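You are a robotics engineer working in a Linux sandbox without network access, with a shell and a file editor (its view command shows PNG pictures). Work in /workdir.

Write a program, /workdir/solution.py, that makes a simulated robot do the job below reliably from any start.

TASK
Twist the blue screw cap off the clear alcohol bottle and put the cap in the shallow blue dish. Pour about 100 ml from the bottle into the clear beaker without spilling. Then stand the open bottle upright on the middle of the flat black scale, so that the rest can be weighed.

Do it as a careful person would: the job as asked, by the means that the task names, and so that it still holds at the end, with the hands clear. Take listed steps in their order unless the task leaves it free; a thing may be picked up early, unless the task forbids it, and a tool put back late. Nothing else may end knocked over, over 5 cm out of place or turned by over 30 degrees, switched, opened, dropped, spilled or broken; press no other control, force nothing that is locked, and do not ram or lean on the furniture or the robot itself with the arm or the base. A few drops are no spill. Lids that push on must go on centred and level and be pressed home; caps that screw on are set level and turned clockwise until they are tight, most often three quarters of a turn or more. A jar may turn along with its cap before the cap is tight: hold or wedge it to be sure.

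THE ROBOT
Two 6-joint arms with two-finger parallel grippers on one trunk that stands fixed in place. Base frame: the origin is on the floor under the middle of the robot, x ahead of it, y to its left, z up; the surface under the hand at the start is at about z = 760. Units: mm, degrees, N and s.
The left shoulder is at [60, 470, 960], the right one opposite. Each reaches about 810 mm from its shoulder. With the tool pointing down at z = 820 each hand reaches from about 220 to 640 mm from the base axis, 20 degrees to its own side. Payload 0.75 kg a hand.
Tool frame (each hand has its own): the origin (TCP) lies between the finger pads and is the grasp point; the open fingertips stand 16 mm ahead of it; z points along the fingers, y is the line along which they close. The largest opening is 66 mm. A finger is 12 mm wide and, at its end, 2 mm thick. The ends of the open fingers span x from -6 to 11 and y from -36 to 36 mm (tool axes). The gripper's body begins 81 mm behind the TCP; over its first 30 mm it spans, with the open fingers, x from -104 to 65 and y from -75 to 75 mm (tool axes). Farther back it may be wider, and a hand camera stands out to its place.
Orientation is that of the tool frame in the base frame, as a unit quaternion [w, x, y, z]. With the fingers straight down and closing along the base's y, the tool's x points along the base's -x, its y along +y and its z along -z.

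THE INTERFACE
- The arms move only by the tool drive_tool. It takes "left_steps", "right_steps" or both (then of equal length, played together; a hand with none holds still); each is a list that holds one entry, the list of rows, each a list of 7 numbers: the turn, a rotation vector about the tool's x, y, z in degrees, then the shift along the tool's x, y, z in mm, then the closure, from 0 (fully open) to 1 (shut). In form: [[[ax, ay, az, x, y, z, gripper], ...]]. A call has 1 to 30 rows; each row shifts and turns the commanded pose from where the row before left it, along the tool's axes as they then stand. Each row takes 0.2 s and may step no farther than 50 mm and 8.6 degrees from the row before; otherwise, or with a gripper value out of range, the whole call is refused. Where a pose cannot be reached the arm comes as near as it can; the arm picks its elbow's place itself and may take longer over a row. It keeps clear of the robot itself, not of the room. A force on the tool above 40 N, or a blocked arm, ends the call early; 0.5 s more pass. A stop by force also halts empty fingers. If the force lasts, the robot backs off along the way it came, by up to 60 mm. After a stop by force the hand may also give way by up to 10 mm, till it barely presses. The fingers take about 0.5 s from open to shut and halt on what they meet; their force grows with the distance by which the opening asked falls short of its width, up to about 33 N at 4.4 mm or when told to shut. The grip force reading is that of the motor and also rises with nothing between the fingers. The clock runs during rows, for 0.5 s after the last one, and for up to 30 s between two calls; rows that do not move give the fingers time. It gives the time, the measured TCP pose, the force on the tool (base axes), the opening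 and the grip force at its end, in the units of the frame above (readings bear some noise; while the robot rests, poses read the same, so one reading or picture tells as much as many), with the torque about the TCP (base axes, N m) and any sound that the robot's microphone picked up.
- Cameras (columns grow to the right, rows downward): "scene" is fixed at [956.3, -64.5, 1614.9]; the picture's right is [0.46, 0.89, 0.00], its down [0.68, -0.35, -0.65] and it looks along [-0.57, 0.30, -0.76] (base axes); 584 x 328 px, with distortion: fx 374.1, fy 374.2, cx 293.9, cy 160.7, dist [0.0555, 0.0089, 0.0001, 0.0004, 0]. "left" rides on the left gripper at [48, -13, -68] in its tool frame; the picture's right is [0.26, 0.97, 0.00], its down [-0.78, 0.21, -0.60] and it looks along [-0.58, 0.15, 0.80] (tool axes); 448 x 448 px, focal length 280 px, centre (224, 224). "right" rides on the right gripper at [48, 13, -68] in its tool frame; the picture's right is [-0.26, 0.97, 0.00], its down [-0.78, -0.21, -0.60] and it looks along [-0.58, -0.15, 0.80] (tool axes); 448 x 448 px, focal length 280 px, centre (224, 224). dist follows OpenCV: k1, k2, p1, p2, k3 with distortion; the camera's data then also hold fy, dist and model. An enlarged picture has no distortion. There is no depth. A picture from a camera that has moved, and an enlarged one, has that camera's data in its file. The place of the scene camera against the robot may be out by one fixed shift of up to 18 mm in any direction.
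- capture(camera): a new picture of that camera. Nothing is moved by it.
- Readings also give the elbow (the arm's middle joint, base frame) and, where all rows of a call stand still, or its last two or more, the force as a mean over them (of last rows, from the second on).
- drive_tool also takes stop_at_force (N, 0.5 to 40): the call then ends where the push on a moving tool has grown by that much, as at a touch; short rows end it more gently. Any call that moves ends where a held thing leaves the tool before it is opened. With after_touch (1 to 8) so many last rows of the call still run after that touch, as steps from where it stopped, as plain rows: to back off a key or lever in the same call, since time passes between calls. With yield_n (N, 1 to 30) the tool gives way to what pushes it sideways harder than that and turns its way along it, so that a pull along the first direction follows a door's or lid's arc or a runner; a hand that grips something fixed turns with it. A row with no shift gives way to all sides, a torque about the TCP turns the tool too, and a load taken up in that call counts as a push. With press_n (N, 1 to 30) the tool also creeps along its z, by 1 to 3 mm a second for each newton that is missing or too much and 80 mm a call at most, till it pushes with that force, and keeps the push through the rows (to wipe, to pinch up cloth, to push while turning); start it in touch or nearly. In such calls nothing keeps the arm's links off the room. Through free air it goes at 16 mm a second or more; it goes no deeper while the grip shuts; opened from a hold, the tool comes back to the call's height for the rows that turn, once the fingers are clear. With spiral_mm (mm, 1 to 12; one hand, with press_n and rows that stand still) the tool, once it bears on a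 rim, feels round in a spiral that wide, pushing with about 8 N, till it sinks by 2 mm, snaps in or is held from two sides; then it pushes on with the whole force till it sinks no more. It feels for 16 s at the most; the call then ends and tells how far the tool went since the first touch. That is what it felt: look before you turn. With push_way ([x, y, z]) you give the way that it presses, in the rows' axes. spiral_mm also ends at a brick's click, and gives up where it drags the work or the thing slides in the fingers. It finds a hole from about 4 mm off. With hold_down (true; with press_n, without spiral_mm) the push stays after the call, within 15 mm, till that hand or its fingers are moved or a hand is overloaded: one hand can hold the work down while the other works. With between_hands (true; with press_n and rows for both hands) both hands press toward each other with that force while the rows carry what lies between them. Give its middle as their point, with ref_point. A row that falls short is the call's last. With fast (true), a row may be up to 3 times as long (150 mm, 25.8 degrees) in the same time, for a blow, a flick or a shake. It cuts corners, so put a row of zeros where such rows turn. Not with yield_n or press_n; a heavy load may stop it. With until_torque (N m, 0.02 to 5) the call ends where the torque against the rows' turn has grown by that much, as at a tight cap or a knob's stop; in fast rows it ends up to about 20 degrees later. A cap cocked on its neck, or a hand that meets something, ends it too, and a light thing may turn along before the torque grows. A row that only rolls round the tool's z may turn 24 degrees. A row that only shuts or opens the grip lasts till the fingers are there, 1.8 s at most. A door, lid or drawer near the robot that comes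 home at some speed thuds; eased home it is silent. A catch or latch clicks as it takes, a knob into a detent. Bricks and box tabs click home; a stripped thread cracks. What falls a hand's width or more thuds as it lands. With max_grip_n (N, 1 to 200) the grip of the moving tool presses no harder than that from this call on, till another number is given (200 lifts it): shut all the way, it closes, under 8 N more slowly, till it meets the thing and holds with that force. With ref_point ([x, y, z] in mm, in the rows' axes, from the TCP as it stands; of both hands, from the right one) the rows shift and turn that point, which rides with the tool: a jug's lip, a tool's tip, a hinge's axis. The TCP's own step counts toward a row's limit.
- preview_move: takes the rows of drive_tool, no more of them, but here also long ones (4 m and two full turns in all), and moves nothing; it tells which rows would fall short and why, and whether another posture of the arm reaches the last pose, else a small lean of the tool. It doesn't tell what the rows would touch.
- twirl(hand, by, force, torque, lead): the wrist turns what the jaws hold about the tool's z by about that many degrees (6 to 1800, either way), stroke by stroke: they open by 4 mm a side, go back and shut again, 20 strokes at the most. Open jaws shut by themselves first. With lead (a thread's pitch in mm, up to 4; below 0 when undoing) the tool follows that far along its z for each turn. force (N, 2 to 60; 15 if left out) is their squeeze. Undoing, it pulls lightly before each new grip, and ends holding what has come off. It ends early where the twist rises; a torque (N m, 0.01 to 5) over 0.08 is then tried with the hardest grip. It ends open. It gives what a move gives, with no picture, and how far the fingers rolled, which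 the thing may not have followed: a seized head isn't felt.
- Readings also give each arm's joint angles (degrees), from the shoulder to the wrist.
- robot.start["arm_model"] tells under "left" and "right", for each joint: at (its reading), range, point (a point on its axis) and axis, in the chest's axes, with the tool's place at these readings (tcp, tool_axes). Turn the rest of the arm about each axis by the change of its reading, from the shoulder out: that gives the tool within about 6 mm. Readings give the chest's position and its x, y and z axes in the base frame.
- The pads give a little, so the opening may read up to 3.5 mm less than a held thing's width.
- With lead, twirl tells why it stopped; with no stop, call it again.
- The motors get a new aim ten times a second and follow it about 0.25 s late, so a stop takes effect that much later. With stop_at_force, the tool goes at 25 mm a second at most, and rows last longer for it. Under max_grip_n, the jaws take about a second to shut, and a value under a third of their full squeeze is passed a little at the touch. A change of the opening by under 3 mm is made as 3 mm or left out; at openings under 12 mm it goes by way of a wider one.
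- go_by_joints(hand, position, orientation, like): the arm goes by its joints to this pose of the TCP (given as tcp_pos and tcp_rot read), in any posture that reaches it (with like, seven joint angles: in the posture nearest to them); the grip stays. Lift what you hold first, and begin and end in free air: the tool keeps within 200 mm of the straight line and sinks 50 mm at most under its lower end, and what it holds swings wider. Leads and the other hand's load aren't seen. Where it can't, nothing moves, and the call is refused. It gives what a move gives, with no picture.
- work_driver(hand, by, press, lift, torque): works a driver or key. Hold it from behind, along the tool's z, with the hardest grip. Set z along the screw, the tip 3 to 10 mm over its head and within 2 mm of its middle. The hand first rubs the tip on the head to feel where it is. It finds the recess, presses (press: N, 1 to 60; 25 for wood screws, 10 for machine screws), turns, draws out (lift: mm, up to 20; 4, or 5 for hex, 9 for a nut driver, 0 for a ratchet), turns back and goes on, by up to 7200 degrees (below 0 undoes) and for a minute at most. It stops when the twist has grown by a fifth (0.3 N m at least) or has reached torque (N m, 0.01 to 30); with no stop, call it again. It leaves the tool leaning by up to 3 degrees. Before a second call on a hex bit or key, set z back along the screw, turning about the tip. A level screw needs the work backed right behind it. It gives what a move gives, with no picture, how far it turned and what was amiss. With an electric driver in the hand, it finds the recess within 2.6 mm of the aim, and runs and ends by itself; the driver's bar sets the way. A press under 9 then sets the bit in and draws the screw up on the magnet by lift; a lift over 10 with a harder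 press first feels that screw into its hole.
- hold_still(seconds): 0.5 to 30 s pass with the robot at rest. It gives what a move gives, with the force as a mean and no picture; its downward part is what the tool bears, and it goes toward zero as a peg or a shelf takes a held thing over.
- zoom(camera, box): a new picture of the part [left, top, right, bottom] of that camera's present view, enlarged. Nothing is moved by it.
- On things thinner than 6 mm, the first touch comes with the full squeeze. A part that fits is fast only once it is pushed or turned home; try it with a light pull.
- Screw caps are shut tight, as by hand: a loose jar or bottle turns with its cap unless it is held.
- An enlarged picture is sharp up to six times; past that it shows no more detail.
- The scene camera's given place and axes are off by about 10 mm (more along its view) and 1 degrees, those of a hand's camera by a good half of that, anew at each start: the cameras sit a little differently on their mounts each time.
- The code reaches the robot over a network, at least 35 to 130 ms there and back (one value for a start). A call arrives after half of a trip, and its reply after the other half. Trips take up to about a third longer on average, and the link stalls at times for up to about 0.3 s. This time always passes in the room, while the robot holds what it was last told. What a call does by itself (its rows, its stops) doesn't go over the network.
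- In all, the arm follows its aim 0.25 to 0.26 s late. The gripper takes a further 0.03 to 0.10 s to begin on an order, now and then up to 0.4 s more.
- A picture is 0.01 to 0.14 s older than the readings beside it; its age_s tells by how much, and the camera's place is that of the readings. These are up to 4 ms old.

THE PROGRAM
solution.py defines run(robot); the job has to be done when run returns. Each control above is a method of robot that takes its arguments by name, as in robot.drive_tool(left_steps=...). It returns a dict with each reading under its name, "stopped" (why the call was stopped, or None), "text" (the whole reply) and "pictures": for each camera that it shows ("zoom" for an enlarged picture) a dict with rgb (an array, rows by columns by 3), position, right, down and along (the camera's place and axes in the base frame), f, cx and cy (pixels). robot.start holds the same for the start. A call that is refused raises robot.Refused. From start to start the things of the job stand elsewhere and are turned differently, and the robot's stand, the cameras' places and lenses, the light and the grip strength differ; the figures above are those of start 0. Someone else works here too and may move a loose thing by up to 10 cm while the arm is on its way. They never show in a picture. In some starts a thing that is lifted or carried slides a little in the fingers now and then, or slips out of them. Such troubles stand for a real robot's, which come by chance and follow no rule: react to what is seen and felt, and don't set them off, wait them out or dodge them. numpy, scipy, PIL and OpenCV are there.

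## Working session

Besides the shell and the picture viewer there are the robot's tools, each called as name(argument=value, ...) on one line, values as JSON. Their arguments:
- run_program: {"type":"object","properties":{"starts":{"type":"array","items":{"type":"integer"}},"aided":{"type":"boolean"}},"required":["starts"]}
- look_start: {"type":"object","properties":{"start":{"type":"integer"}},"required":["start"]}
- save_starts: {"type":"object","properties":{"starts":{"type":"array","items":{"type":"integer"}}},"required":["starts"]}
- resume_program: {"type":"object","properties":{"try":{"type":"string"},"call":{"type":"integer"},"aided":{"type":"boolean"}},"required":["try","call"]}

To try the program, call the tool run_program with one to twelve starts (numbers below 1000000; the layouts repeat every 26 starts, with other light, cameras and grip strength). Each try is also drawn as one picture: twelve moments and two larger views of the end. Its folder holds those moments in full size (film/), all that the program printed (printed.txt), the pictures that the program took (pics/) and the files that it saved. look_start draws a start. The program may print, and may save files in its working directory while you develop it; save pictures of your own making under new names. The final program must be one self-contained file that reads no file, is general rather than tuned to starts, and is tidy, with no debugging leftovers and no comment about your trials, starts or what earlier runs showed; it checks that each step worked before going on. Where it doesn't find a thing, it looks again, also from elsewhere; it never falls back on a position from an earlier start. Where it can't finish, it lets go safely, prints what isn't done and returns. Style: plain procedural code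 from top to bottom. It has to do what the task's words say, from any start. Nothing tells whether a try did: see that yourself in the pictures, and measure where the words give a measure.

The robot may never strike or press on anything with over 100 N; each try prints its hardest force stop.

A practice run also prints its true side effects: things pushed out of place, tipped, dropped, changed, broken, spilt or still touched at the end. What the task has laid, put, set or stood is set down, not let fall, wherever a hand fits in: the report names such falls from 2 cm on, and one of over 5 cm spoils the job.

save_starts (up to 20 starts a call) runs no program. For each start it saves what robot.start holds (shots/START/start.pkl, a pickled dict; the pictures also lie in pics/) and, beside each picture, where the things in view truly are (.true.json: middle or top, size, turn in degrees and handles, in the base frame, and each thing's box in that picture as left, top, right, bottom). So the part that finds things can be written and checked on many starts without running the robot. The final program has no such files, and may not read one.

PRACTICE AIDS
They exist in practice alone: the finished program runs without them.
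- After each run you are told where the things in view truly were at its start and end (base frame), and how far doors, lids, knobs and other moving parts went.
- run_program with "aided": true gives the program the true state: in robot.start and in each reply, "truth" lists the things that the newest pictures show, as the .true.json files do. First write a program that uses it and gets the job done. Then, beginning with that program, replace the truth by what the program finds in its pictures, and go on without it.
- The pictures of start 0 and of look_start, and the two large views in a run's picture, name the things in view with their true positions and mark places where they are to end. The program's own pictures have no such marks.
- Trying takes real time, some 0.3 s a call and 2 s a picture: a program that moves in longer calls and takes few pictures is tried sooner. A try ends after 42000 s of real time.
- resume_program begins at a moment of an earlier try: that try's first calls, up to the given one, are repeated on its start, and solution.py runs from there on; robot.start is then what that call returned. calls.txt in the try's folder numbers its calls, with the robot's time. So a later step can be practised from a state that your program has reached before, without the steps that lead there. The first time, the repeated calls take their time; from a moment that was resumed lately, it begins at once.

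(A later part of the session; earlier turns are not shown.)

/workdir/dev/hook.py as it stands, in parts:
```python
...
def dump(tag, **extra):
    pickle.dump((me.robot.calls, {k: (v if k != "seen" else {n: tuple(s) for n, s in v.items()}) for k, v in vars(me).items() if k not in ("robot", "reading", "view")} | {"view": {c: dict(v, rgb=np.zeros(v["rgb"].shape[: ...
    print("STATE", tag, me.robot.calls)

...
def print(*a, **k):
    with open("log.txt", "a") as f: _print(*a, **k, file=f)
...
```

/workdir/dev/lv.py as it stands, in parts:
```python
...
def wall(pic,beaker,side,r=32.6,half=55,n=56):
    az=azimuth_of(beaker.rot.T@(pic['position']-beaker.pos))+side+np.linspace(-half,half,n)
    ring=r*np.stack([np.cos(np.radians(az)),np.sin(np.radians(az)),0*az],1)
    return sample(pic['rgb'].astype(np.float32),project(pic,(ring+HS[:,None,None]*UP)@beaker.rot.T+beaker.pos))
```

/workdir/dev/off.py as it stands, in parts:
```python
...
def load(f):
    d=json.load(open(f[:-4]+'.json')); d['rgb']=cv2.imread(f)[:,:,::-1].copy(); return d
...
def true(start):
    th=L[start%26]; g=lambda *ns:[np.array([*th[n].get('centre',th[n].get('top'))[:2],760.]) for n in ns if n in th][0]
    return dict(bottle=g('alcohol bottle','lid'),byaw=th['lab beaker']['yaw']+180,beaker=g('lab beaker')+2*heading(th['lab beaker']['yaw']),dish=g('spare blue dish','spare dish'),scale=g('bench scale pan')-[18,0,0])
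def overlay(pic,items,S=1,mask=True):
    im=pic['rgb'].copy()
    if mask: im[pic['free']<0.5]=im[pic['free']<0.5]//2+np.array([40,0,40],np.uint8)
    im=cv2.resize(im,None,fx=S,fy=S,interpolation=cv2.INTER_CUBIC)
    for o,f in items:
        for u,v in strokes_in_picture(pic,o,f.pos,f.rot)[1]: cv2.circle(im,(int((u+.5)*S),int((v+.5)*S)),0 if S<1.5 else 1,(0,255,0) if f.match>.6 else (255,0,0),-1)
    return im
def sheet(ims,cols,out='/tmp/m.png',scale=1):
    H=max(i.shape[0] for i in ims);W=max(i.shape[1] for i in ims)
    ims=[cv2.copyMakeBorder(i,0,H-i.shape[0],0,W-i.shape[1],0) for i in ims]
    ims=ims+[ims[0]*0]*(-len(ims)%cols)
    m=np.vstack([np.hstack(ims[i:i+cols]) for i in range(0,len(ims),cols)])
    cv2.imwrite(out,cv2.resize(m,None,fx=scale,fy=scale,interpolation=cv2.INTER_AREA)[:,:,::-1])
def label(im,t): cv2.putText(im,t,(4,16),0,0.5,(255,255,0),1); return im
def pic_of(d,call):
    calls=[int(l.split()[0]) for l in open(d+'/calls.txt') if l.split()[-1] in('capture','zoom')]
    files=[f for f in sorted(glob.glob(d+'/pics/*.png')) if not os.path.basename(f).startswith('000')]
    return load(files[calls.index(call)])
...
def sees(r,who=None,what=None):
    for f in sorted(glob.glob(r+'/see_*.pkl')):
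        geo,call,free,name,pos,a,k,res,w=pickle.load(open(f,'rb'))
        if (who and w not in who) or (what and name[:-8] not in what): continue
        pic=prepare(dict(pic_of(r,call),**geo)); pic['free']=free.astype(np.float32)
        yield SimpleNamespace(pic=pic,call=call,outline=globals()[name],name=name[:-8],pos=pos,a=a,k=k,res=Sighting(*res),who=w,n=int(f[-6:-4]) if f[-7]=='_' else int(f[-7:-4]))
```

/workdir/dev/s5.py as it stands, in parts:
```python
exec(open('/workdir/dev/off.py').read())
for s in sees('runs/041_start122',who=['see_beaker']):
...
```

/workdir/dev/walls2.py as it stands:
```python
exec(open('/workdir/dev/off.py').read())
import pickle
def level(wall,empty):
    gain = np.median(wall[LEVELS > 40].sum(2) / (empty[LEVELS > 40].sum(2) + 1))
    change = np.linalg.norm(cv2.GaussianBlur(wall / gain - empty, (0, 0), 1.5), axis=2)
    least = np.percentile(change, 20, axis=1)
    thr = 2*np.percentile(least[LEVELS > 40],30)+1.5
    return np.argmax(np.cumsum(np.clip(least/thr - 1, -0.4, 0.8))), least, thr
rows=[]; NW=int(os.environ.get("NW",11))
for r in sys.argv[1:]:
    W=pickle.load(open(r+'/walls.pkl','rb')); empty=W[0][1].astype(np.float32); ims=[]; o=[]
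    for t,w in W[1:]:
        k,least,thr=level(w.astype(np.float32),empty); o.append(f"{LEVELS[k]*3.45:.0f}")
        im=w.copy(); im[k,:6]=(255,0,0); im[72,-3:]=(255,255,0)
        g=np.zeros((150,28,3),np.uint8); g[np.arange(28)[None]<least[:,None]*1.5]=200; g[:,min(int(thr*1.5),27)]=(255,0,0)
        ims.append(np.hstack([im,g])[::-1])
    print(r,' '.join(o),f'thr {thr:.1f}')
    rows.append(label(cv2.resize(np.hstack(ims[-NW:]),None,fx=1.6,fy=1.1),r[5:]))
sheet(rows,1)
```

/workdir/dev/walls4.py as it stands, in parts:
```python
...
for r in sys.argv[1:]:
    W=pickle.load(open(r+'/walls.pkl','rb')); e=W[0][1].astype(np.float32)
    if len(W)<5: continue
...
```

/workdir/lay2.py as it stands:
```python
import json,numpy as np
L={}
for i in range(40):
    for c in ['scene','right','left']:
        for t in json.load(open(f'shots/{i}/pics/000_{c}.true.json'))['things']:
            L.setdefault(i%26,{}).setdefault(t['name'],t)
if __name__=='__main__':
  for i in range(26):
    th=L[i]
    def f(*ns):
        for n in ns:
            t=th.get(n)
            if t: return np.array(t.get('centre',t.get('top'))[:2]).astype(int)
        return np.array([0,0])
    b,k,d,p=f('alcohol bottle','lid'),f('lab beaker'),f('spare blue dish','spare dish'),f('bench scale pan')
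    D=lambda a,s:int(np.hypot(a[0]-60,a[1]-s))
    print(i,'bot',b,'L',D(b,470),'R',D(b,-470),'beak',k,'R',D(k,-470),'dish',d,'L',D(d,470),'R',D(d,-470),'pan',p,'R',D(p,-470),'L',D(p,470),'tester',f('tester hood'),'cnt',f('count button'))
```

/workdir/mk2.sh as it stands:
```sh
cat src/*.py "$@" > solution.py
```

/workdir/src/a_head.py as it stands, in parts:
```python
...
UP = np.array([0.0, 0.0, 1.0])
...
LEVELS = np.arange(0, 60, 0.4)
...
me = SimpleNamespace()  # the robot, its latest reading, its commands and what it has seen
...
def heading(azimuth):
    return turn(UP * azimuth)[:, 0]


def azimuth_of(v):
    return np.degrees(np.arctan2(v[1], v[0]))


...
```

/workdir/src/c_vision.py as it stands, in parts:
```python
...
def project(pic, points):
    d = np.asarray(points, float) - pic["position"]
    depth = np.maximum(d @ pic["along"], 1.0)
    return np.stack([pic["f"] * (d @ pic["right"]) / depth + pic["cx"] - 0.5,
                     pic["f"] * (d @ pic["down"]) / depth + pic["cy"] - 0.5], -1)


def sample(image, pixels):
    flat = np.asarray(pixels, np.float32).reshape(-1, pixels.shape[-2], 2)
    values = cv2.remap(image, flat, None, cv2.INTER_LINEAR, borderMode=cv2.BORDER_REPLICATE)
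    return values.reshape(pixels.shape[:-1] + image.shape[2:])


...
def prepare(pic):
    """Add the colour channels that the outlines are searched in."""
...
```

```bash
cd /workdir && cat dev/off.py; python3 dev/walls2.py runs/043_start202 runs/043_start203 runs/043_start206 runs/043_start201 runs/043_start209; ls -t /tmp/*.png | head -3
```

```text
import sys,glob,json,os,time; sys.path.insert(0,'/workdir')
import numpy as np,cv2
np.set_printoptions(precision=1,suppress=True,linewidth=170)
from lay2 import L
exec(''.join(open(f).read() for f in sorted(glob.glob('/workdir/src/*.py'))))
def load(f):
    d=json.load(open(f[:-4]+'.json')); d['rgb']=cv2.imread(f)[:,:,::-1].copy(); return d
def tool_of(pic,hand):
    side=MIRROR[hand]; along=unit([-0.5769,-0.1531*side,0.8024]); down=unit(np.cross(along,[-0.256*side,0.9667,0]))
    axes=np.column_stack([np.cross(down,along),down,along])
    rot=Rotation.from_matrix(np.column_stack([pic['right'],pic['down'],pic['along']])@axes.T).as_matrix()
    return pic['position']-rot@[47.5,12.6*side,-68.1],rot
def true(start):
    th=L[start%26]; g=lambda *ns:[np.array([*th[n].get('centre',th[n].get('top'))[:2],760.]) for n in ns if n in th][0]
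    return dict(bottle=g('alcohol bottle','lid'),byaw=th['lab beaker']['yaw']+180,beaker=g('lab beaker')+2*heading(th['lab beaker']['yaw']),dish=g('spare blue dish','spare dish'),scale=g('bench scale pan')-[18,0,0])
def overlay(pic,items,S=1,mask=True):
    im=pic['rgb'].copy()
    if mask: im[pic['free']<0.5]=im[pic['free']<0.5]//2+np.array([40,0,40],np.uint8)
    im=cv2.resize(im,None,fx=S,fy=S,interpolation=cv2.INTER_CUBIC)
    for o,f in items:
        for u,v in strokes_in_picture(pic,o,f.pos,f.rot)[1]: cv2.circle(im,(int((u+.5)*S),int((v+.5)*S)),0 if S<1.5 else 1,(0,255,0) if f.match>.6 else (255,0,0),-1)
    return im
def sheet(ims,cols,out='/tmp/m.png',scale=1):
    H=max(i.shape[0] for i in ims);W=max(i.shape[1] for i in ims)
    ims=[cv2.copyMakeBorder(i,0,H-i.shape[0],0,W-i.shape[1],0) for i in ims]
    ims=ims+[ims[0]*0]*(-len(ims)%cols)
    m=np.vstack([np.hstack(ims[i:i+cols]) for i in range(0,len(ims),cols)])
    cv2.imwrite(out,cv2.resize(m,None,fx=scale,fy=scale,interpolation=cv2.INTER_AREA)[:,:,::-1])
def label(im,t): cv2.putText(im,t,(4,16),0,0.5,(255,255,0),1); return im
def pic_of(d,call):
    calls=[int(l.split()[0]) for l in open(d+'/calls.txt') if l.split()[-1] in('capture','zoom')]
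    files=[f for f in sorted(glob.glob(d+'/pics/*.png')) if not os.path.basename(f).startswith('000')]
    return load(files[calls.index(call)])
import pickle
def sees(r,who=None,what=None):
    for f in sorted(glob.glob(r+'/see_*.pkl')):
        geo,call,free,name,pos,a,k,res,w=pickle.load(open(f,'rb'))
        if (who and w not in who) or (what and name[:-8] not in what): continue
        pic=prepare(dict(pic_of(r,call),**geo)); pic['free']=free.astype(np.float32)
        yield SimpleNamespace(pic=pic,call=call,outline=globals()[name],name=name[:-8],pos=pos,a=a,k=k,res=Sighting(*res),who=w,n=int(f[-6:-4]) if f[-7]=='_' else int(f[-7:-4]))
runs/043_start202 0 0 0 0 0 0 0 0 0 0 22 40 47 40 50 62 80 76 113 97 thr 6.8
runs/043_start203 0 0 0 0 0 0 0 0 0 0 36 0 36 0 66 80 86 80 80 80 88 90 92 94 95 thr 13.8
runs/043_start206 0 0 0 0 0 0 0 0 0 17 21 40 33 48 51 57 75 91 101 98 thr 5.5
runs/043_start201 0 0 0 0 0 0 0 0 0 0 0 33 41 46 48 59 65 101 79 thr 26.3
runs/043_start209 0 0 0 0 0 0 0 0 0 0 12 36 47 44 72 76 77 88 92 112 112 thr 7.4
/tmp/m.png
/tmp/disp.png
/tmp/m1.png
```

View /tmp/m.png

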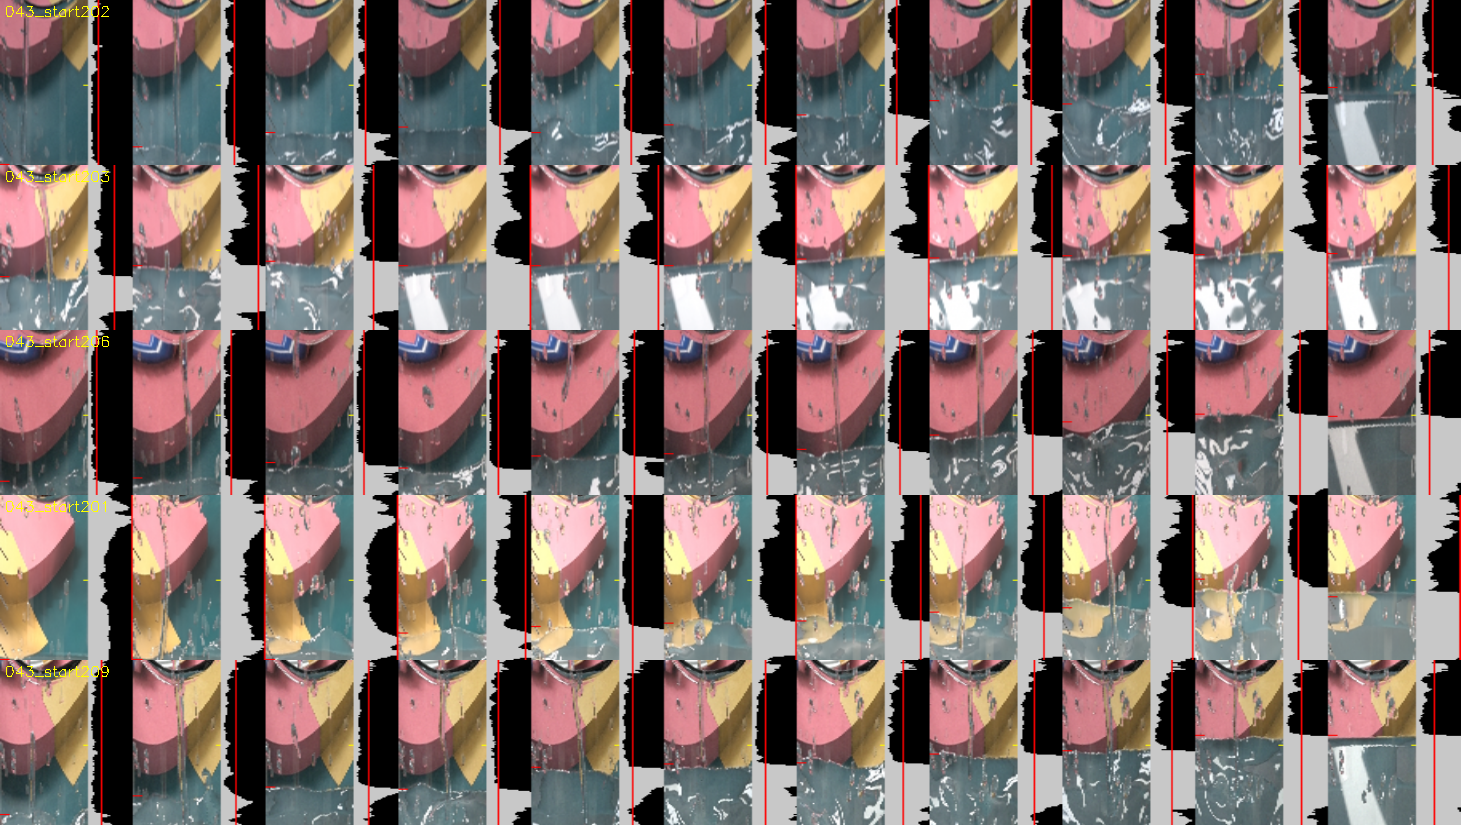

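```bash
cd /workdir && cat > dev/walls5.py <<'E'
exec(open('/workdir/dev/off.py').read())
def cur(wall,empty):
    dry=LEVELS>40
    gain = np.median(wall[..., 1] / (empty[..., 1] + 1), axis=1)
    gain = np.clip(gain, np.median(gain[dry]) - 0.05, np.median(gain[dry]) + 0.05)[:, None, None]
    change = cv2.GaussianBlur(np.minimum(wall, 255 * gain) - np.minimum(empty * gain, 255), (0, 0), 1.5)
    least = np.percentile(np.linalg.norm(change, axis=2), 20, axis=1)
    thr=(2 * np.percentile(least[dry], 30) + 1.5)
    wet = np.clip(least / thr - 1, -0.4, 0.8)
    return np.argmax(np.cumsum(wet)),least,thr
rows=[]
for r in sys.argv[1:]:
    W=pickle.load(open(r+'/walls.pkl','rb')); e=W[0][1]; w=W[-1][1]
    k,least,thr=cur(w.astype(np.float32),e.astype(np.float32))
    g=np.zeros((150,28,3),np.uint8); g[np.arange(28)[None]<least[:,None]*1.5]=200; g[:,min(int(thr*1.5),27)]=(255,0,0)
    im=np.hstack([e,w,g]); im[k,52:58]=(255,0,0)
    im=cv2.resize(im[::-1],None,fx=2.6,fy=2.6,interpolation=cv2.INTER_CUBIC)
    for ml in (80,90,100,110):
        y=int((149.5-(ml/3.45+1.9)/0.4)*2.6); cv2.line(im,(280,y),(292,y),(0,255,0),1); cv2.putText(im,str(ml),(318,y+4),0,0.35,(0,255,0),1)
    rows.append(label(im,f"{r[9:]} {(LEVELS[k]-1.9)*3.45:.0f}"))
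sheet(rows,4)
E
python3 dev/walls5.py runs/043_start2*
```

```text
(no output)
```

View /tmp/m.png

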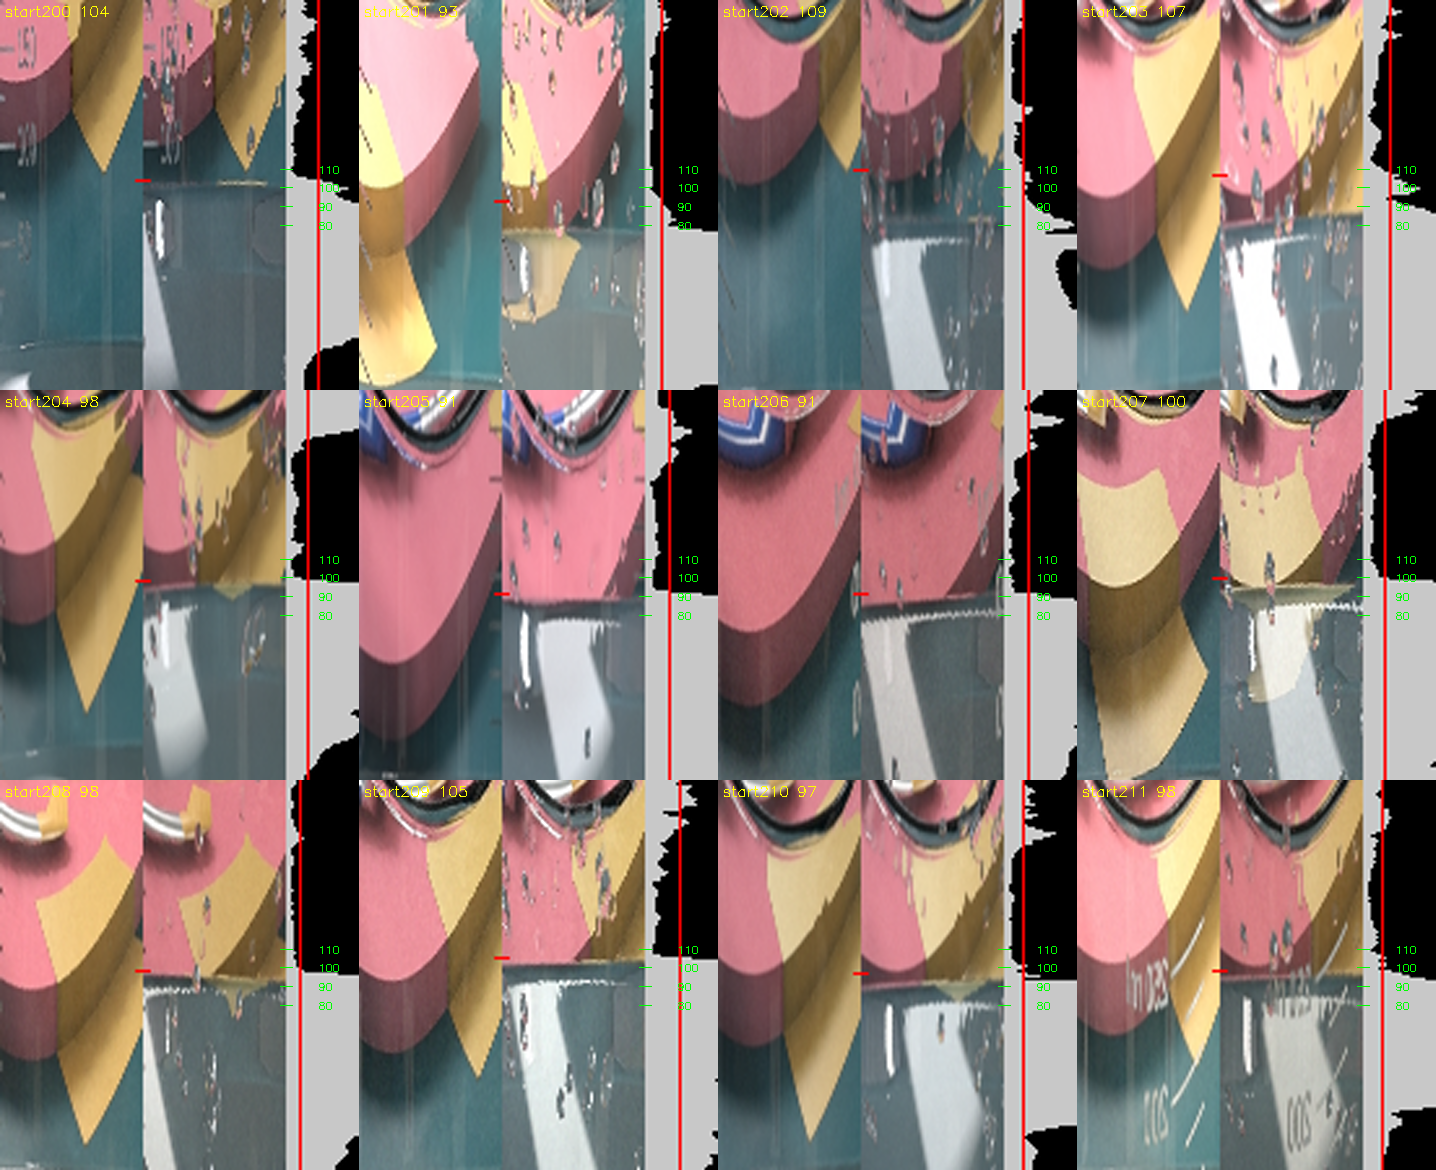

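```bash
cd /workdir && cat > dev/raw1.py <<'E'
exec(open('/workdir/dev/off.py').read())
import re
def vols(r): return [(int(m[1]),float(m[2]),float(m[3])) for m in re.finditer(r'#(\d+) vol t=([\d.]+) (\d+)',open(r+'/log.txt').read())]
if __name__=='__main__':
    ims=[]
    for r in sys.argv[1:]:
        c,t,v=vols(r)[-1]; p=pic_of(r,c); ims.append(label(p['rgb'].copy(),f"{r[9:]} {v:.0f}"))
    print(ims[0].shape); sheet(ims,3)
E
python3 dev/raw1.py runs/043_start20[0-3] runs/043_start20[57]; grep -E "see_beaker|find beaker" runs/043_start20[0-3]/log.txt | cut -c1-170
```

```text
(448, 448, 3)
runs/043_start200/log.txt:#25 see 11 find beaker m=0.82 pos=[575 -49 771] d=[  5.4 -48.9  11. ] lean=[0.3 0.1]
runs/043_start200/log.txt:#30 see 12 find beaker m=0.78 pos=[383 129 786] d=[ 13.1 -71.1  26.3] lean=[-0.7  0.1]
runs/043_start200/log.txt:#32 see 13 find beaker m=0.93 pos=[547 -77 775] d=[-25.8 -33.2  15. ] lean=[3.7 6.1]
runs/043_start200/log.txt:#120 see 34 find beaker m=0.88 pos=[546 -75 772] d=[-0.7  2.  -3.1] lean=[3.5 5.7]
runs/043_start200/log.txt:#122 see 35 see_beaker beaker m=0.71 pos=[583 -61 773] d=[37.3 13.6  1.6] lean=[4.8 2.2]
runs/043_start200/log.txt:#129 see 39 see_beaker beaker m=0.80 pos=[584 -64 772] d=[ 1.  -2.5 -1.5] lean=[4.6 4.1]
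runs/043_start201/log.txt:#22 see 8 find beaker m=0.60 pos=[404  -2 773] d=[33.6 -2.1 13.5] lean=[-0.  0.]
runs/043_start201/log.txt:#23 see 9 find beaker m=0.81 pos=[ 581 -236  752] d=[ 11.2 -36.3  -8.3] lean=[0.1 0.1]
runs/043_start201/log.txt:#28 see 10 find beaker m=0.78 pos=[ 585 -230  761] d=[1.  8.5 1.2] lean=[2.  0.7]
runs/043_start201/log.txt:#110 see 32 find beaker m=0.81 pos=[ 582 -228  765] d=[-2.2  1.8  3.4] lean=[1.8 1.4]
runs/043_start201/log.txt:#112 see 33 see_beaker beaker m=0.86 pos=[ 592 -220  768] d=[9.3 7.9 3.7] lean=[1.6 1.8]
runs/043_start201/log.txt:#119 see 37 see_beaker beaker m=0.84 pos=[ 592 -220  768] d=[ 0.6  0.1 -0.5] lean=[1.6 1.4]
runs/043_start202/log.txt:#21 see 8 find beaker m=0.90 pos=[ 502 -100  760] d=[-68.3 -99.6  -0.1] lean=[ 0.2 -0.1]
runs/043_start202/log.txt:#22 see 9 find beaker m=0.70 pos=[330  82 788] d=[-40.2  81.9  28.3] lean=[-0.2  0.1]
runs/043_start202/log.txt:#23 see 10 find beaker m=0.92 pos=[ 505 -104  770] d=[-65.   95.7   9.9] lean=[ 0.1 -0.2]
runs/043_start202/log.txt:#26 see 11 find beaker m=0.75 pos=[330  79 790] d=[ -39.7 -120.8   30.4] lean=[-0.3  0.4]
runs/043_start202/log.txt:#28 see 12 find beaker m=0.81 pos=[ 508 -104  763] d=[ 5.6 -4.2  3.2] lean=[0.7 2. ]
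runs/043_start202/log.txt:#109 see 34 find beaker m=0.76 pos=[ 506 -101  766] d=[-2.4  2.3  3.1] lean=[1.6 2. ]
runs/043_start202/log.txt:#111 see 35 see_beaker beaker m=0.80 pos=[ 514 -102  764] d=[ 8.7 -0.4 -2.2] lean=[2.2 2.4]
runs/043_start202/log.txt:#118 see 39 see_beaker beaker m=0.83 pos=[ 514 -102  764] d=[-0.   0.2  0.1] lean=[2.2 2.3]
runs/043_start203/log.txt:#21 see 8 find beaker m=0.82 pos=[538 -70 781] d=[-31.9 -69.7  20.5] lean=[ 0.2 -0.1]
runs/043_start203/log.txt:#22 see 9 find beaker m=0.58 pos=[401 123 742] d=[ 31.2 123.3 -18.4] lean=[0.1 0. ]
runs/043_start203/log.txt:#26 see 10 find beaker m=0.77 pos=[396 128 792] d=[ 25.6 -71.9  32.3] lean=[-0.3  0.3]
runs/043_start203/log.txt:#28 see 11 find beaker m=0.92 pos=[538 -72 769] d=[10. -8.  9.] lean=[-1.7  0.6]
runs/043_start203/log.txt:#117 see 32 find beaker m=0.90 pos=[539 -73 768] d=[ 0.8 -0.4 -1.5] lean=[-1.2  0.9]
runs/043_start203/log.txt:#119 see 33 see_beaker beaker m=0.85 pos=[541 -76 765] d=[ 1.9 -3.6 -2.8] lean=[-1.7  1.4]
runs/043_start203/log.txt:#126 see 37 see_beaker beaker m=0.85 pos=[541 -76 765] d=[-0.1  0.7  0.3] lean=[-1.6  1.1]
```

View /tmp/m.png

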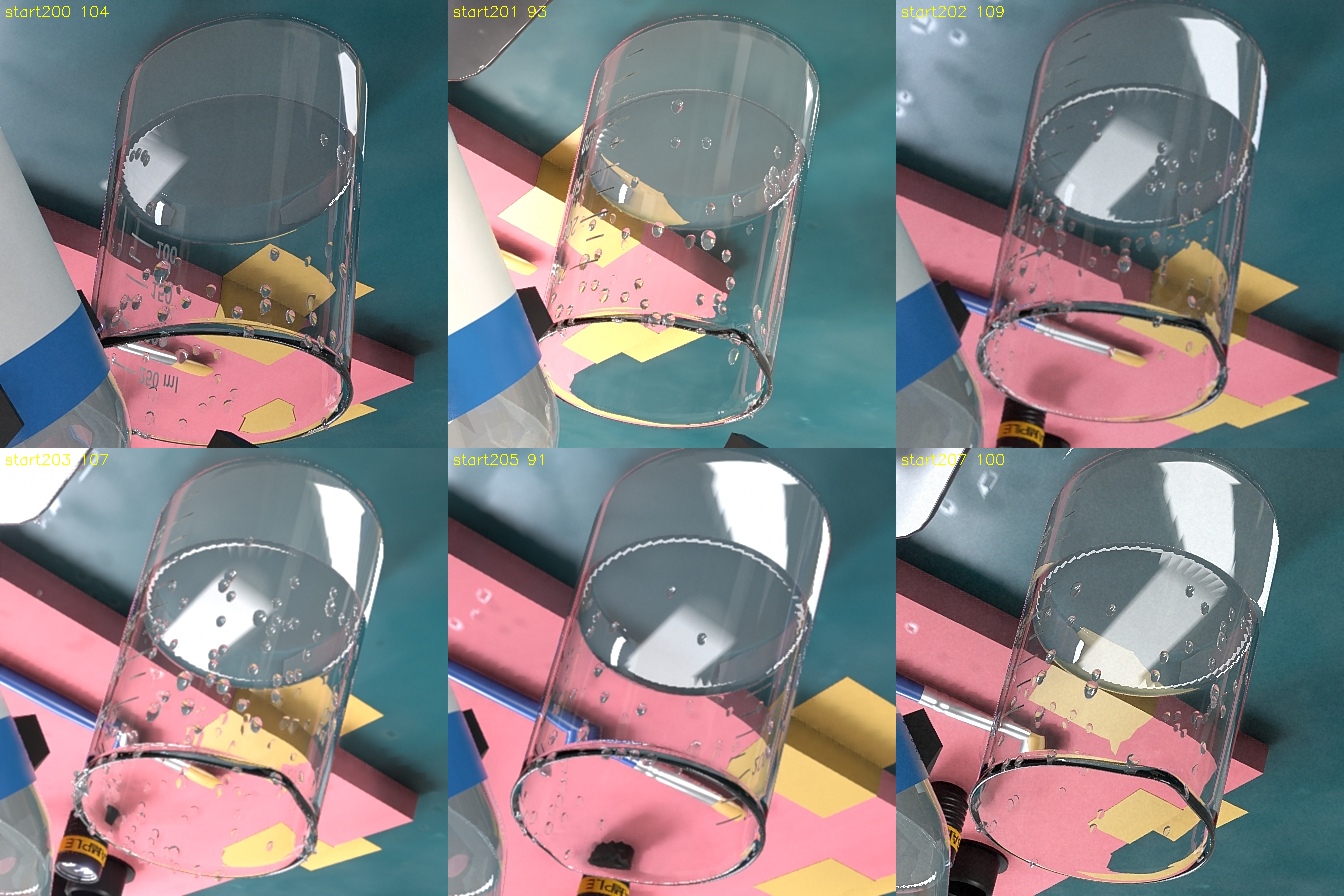

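```bash
cd /workdir && cat > dev/lev.py <<'E'
exec(open('/workdir/dev/off.py').read())
import re
def vols(r): return [(int(m[1]),float(m[2]),float(m[3])) for m in re.finditer(r'#(\d+) vol t=([\d.]+) (\d+)',open(r+'/log.txt').read())]
def case(r):
    """beaker fit, empty picture, list of pictures"""
    S=[s for s in sees(r,who=('see_beaker',))]
    if not S or not vols(r): return None
    s=S[-1]; raw=pic_of(r,s.call); corr=s.pic['position']-np.array(raw['position'])
    def get(c):
        p=pic_of(r,c); p['position']=np.array(p['position'])+corr; return prepare(p)
    V=vols(r); calls=[int(l.split()[0]) for l in open(r+'/calls.txt') if l.split()[-1]=='zoom']
    e=calls[calls.index(V[0][0])-1]
    return SimpleNamespace(r=r,name=r[5:].replace('_start','/'),beaker=s.res,see=s,empty=get(e),get=get,V=V)
def unroll(pic,b,levels,rad=32.6,img=None,angles=np.arange(-180,180,2)):
    near=azimuth_of(b.rot.T@(pic['position']-b.pos))
    ring=np.array([rad*heading(near+a) for a in angles])
    pts=(ring+levels[:,None,None]*UP)@b.rot.T+b.pos
    return sample(pic['rgb'].astype(np.float32) if img is None else img,project(pic,pts))
E
cat > dev/lev1.py <<'E'
exec(open('/workdir/dev/lev.py').read())
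ims=[]
for r in sys.argv[1:]:
    c=case(r); p=c.get(c.V[-1][0]); im=overlay(p,[(beaker_outline,c.beaker)],mask=False,S=1.5)[:, 80:-40]
    ims.append(label(np.ascontiguousarray(im),c.name))
sheet(ims,3)
E
python3 dev/lev1.py runs/043_start20[0-3] runs/043_start20[57]
```

```text
(no output)
```

View /tmp/m.png

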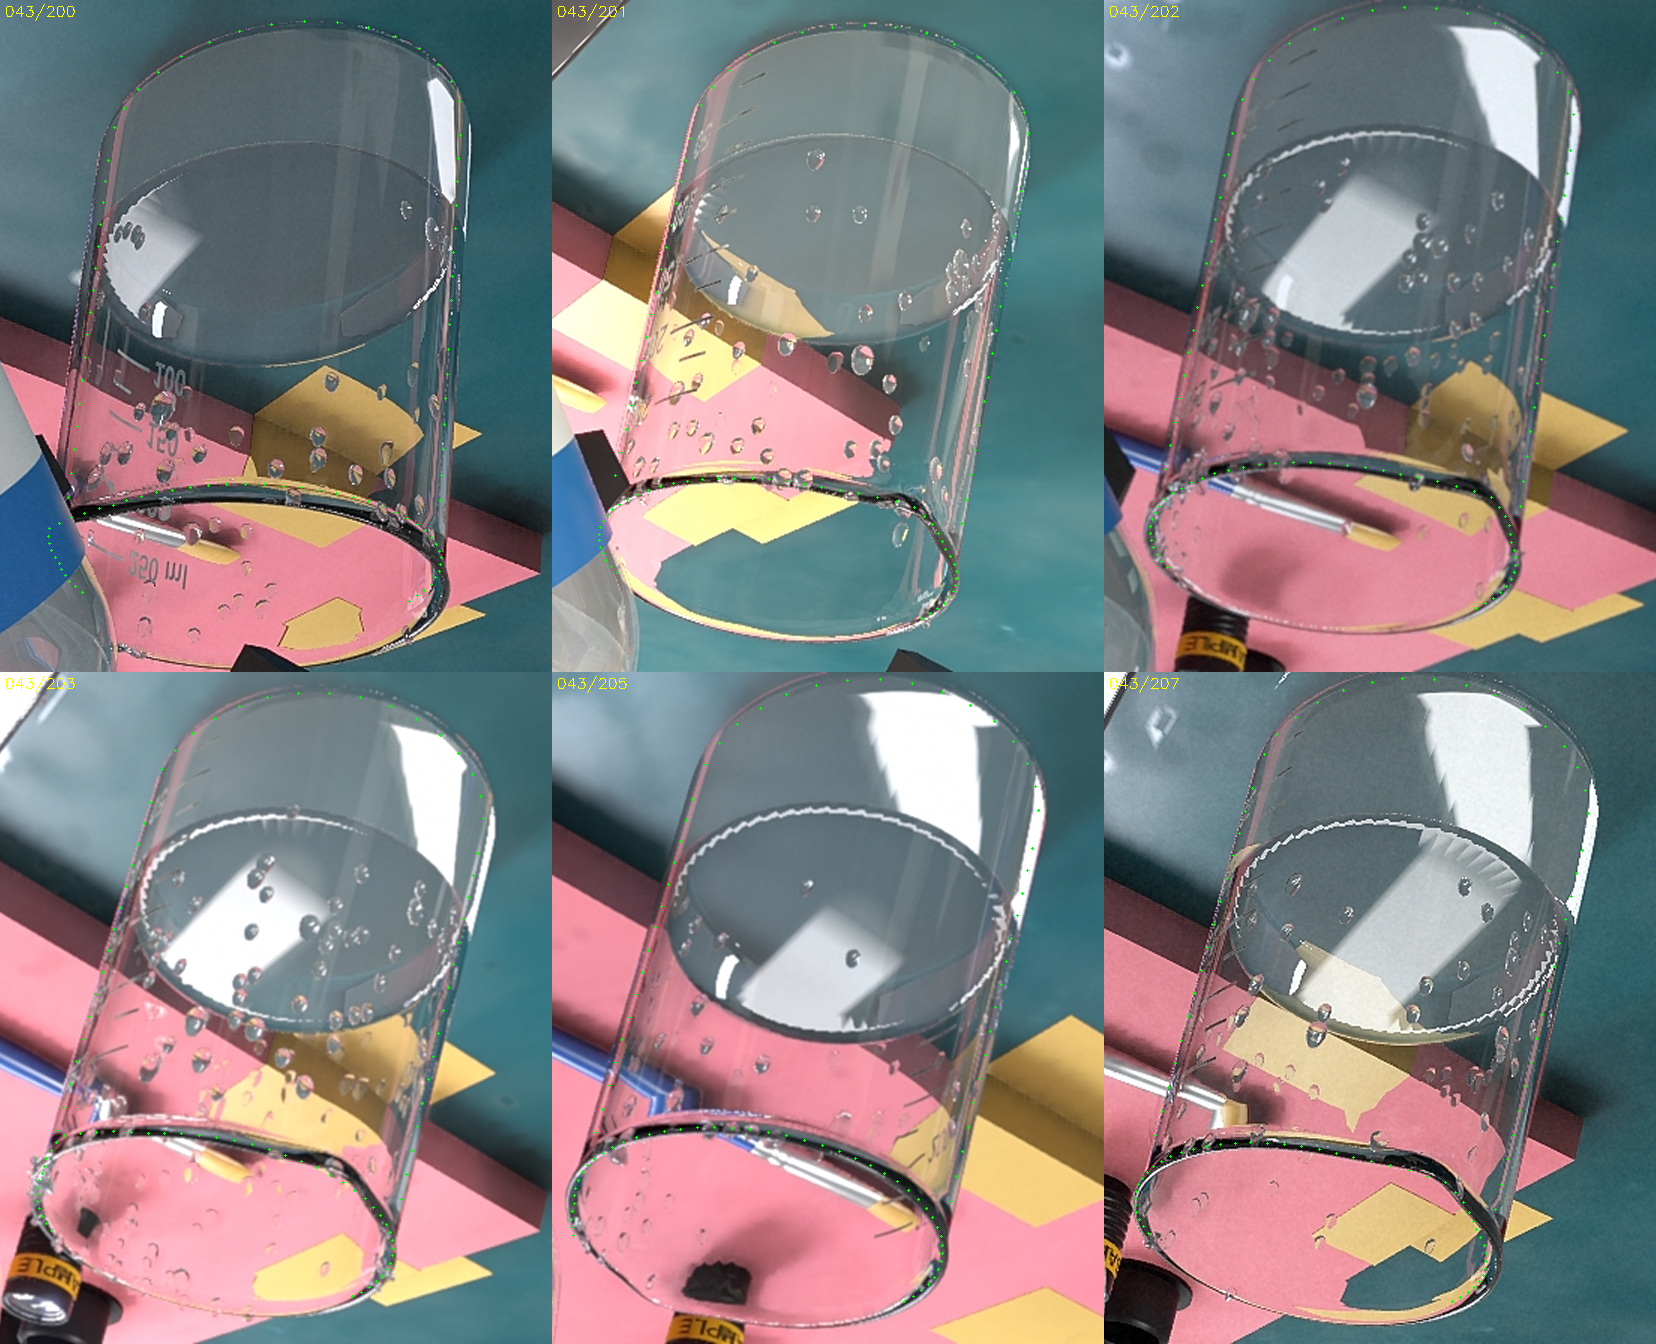

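```bash
cd /workdir && cat > dev/lev2.py <<'E'
exec(open('/workdir/dev/lev.py').read())
ims=[]; Z=np.arange(-4,46,0.25)
for r in sys.argv[1:]:
    c=case(r)
    if not c: continue
    p=c.get(c.V[-1][0])
    w=unroll(p,c.beaker,Z,angles=np.arange(-90,270,1.0)); im=w[::-1].astype(np.uint8).copy()
    for z in range(0,41,10): im[int((Z[-1]-z)/.25),:5]=(0,255,0); im[int((Z[-1]-z)/.25),178:183]=(0,255,0)
    ims.append(label(cv2.resize(im,None,fx=1.3,fy=1.3),f"{c.name} {c.V[-1][2]:.0f}"))
sheet(ims,3)
E
python3 dev/lev2.py runs/043_start2*; ls -d runs/03[5-9]* runs/04* | tr '\n' ' '
```

```text
runs/035_start103 runs/036_start103 runs/037_start102 runs/037_start103 runs/037_start107 runs/037_start109 runs/038_start100 runs/038_start101 runs/038_start104 runs/038_start105 runs/038_start108 runs/038_start110 runs/038_start111 runs/038_start112 runs/039_start110 runs/040_start101 runs/041_start113 runs/041_start114 runs/041_start115 runs/041_start116 runs/041_start117 runs/041_start118 runs/041_start119 runs/041_start120 runs/041_start121 runs/041_start122 runs/041_start123 runs/041_start124 runs/042_start118 runs/042_start119 runs/042_start122 runs/042_start123 runs/043_start200 runs/043_start201 runs/043_start202 runs/043_start203 runs/043_start204 runs/043_start205 runs/043_start206 runs/043_start207 runs/043_start208 runs/043_start209 runs/043_start210 runs/043_start211 
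```

View /tmp/m.png

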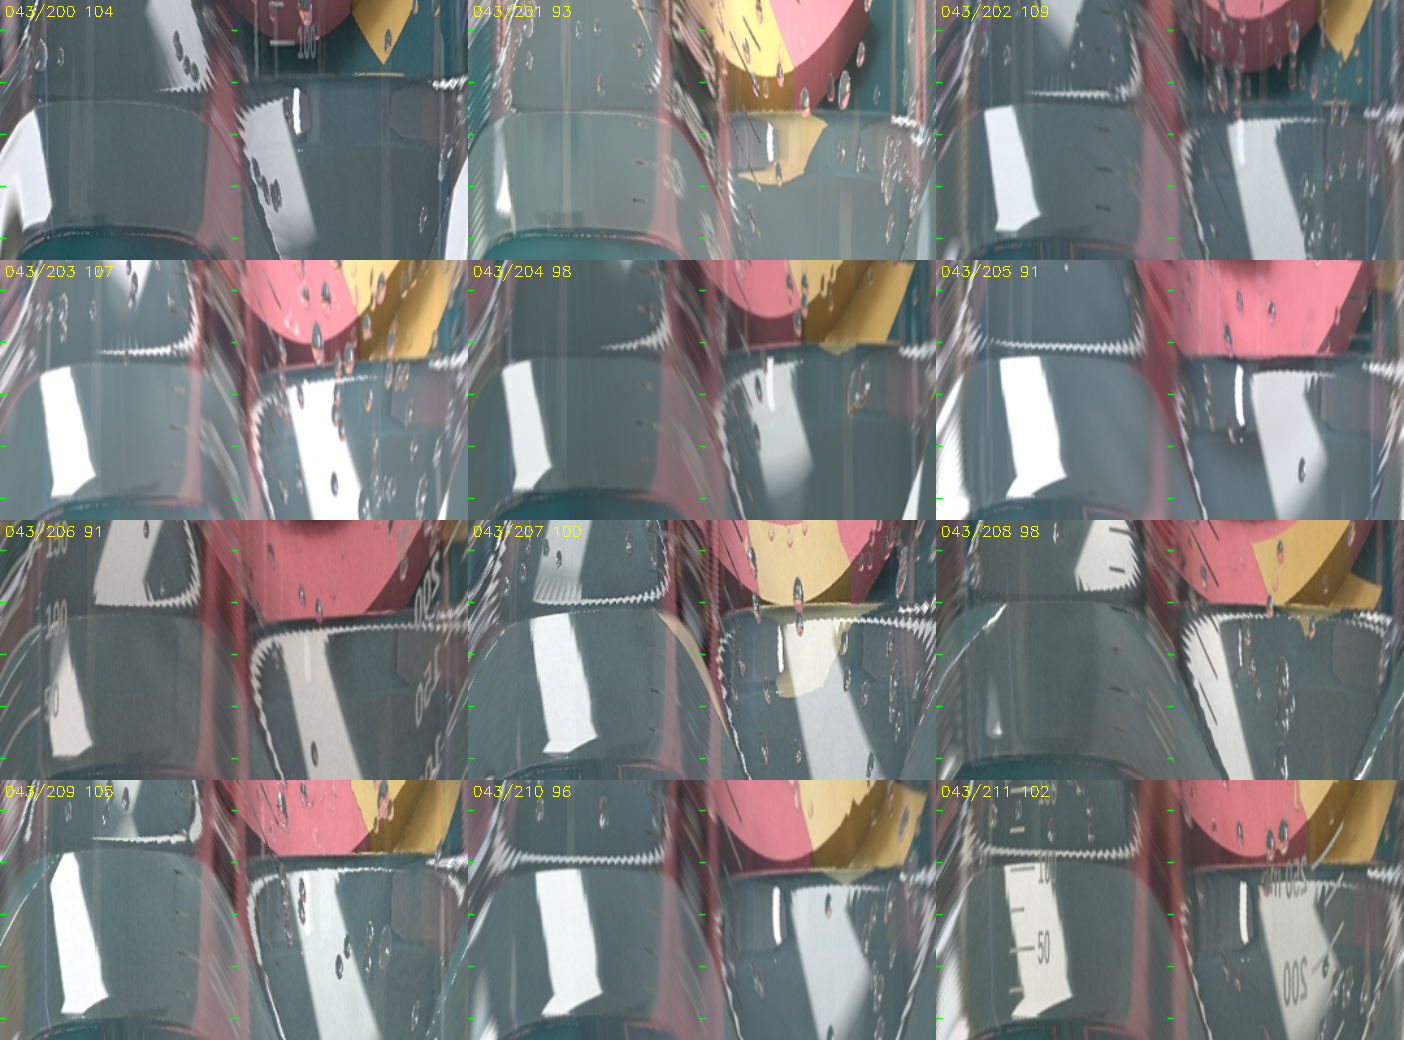

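```bash
cd /workdir && cat > dev/weigh.py <<'E'

def pour():
    me.done.add("pour")
E
sh mk2.sh dev/hook.py dev/weigh.py
cat > dev/lev3.py <<'E'
exec(open('/workdir/dev/lev.py').read())
Z=np.arange(-4,46,0.2); D={}
for r in sorted(glob.glob('runs/03[5-9]_*')+glob.glob('runs/04[0-3]_*')):
    try: c=case(r)
    except Exception as e: print(r,e); continue
    if not c: continue
    p=c.get(c.V[-1][0]); keep=('rgb','position','right','down','along','f','cx','cy')
    D[c.name]=dict(b=tuple(c.beaker),empty={k:c.empty[k] for k in keep},last={k:p[k] for k in keep},v=c.V[-1][2])
pickle.dump(D,open('/tmp/lev.pkl','wb')); print(len(D),list(D))
E
python3 dev/lev3.py; python3 -c "
import json,glob
f=glob.glob('shots/*/pics/000_scene.true.json')[0]; d=json.load(open(f)); d=d if isinstance(d,list) else d.get('things',d)
print([t for t in d if 'bottle' in t['name'] or 'beaker' in t['name']])"
```

```text
34 ['038/100', '038/101', '038/104', '038/105', '038/108', '038/110', '038/111', '038/112', '041/113', '041/114', '041/115', '041/116', '041/117', '041/118', '041/119', '041/120', '041/121', '041/123', '041/124', '042/118', '042/122', '042/123', '043/200', '043/201', '043/202', '043/203', '043/204', '043/205', '043/206', '043/207', '043/208', '043/209', '043/210', '043/211']
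[{'name': 'alcohol bottle', 'centre': [476.0, 35.0, 854.0], 'size': [68.0, 68.0, 188.0], 'yaw': -155.0, 'tilt': 0, 'foot_top_z': [760.0, 948.0], 'box': [237, 132, 259, 172]}, {'name': 'lab beaker', 'centre': [586.0, -167.0, 807.0], 'size': [75.0, 71.0, 95.0], 'yaw': -163.0, 'tilt': 0, 'foot_top_z': [760.0, 855.0], 'box': [188, 111, 211, 143]}]
```

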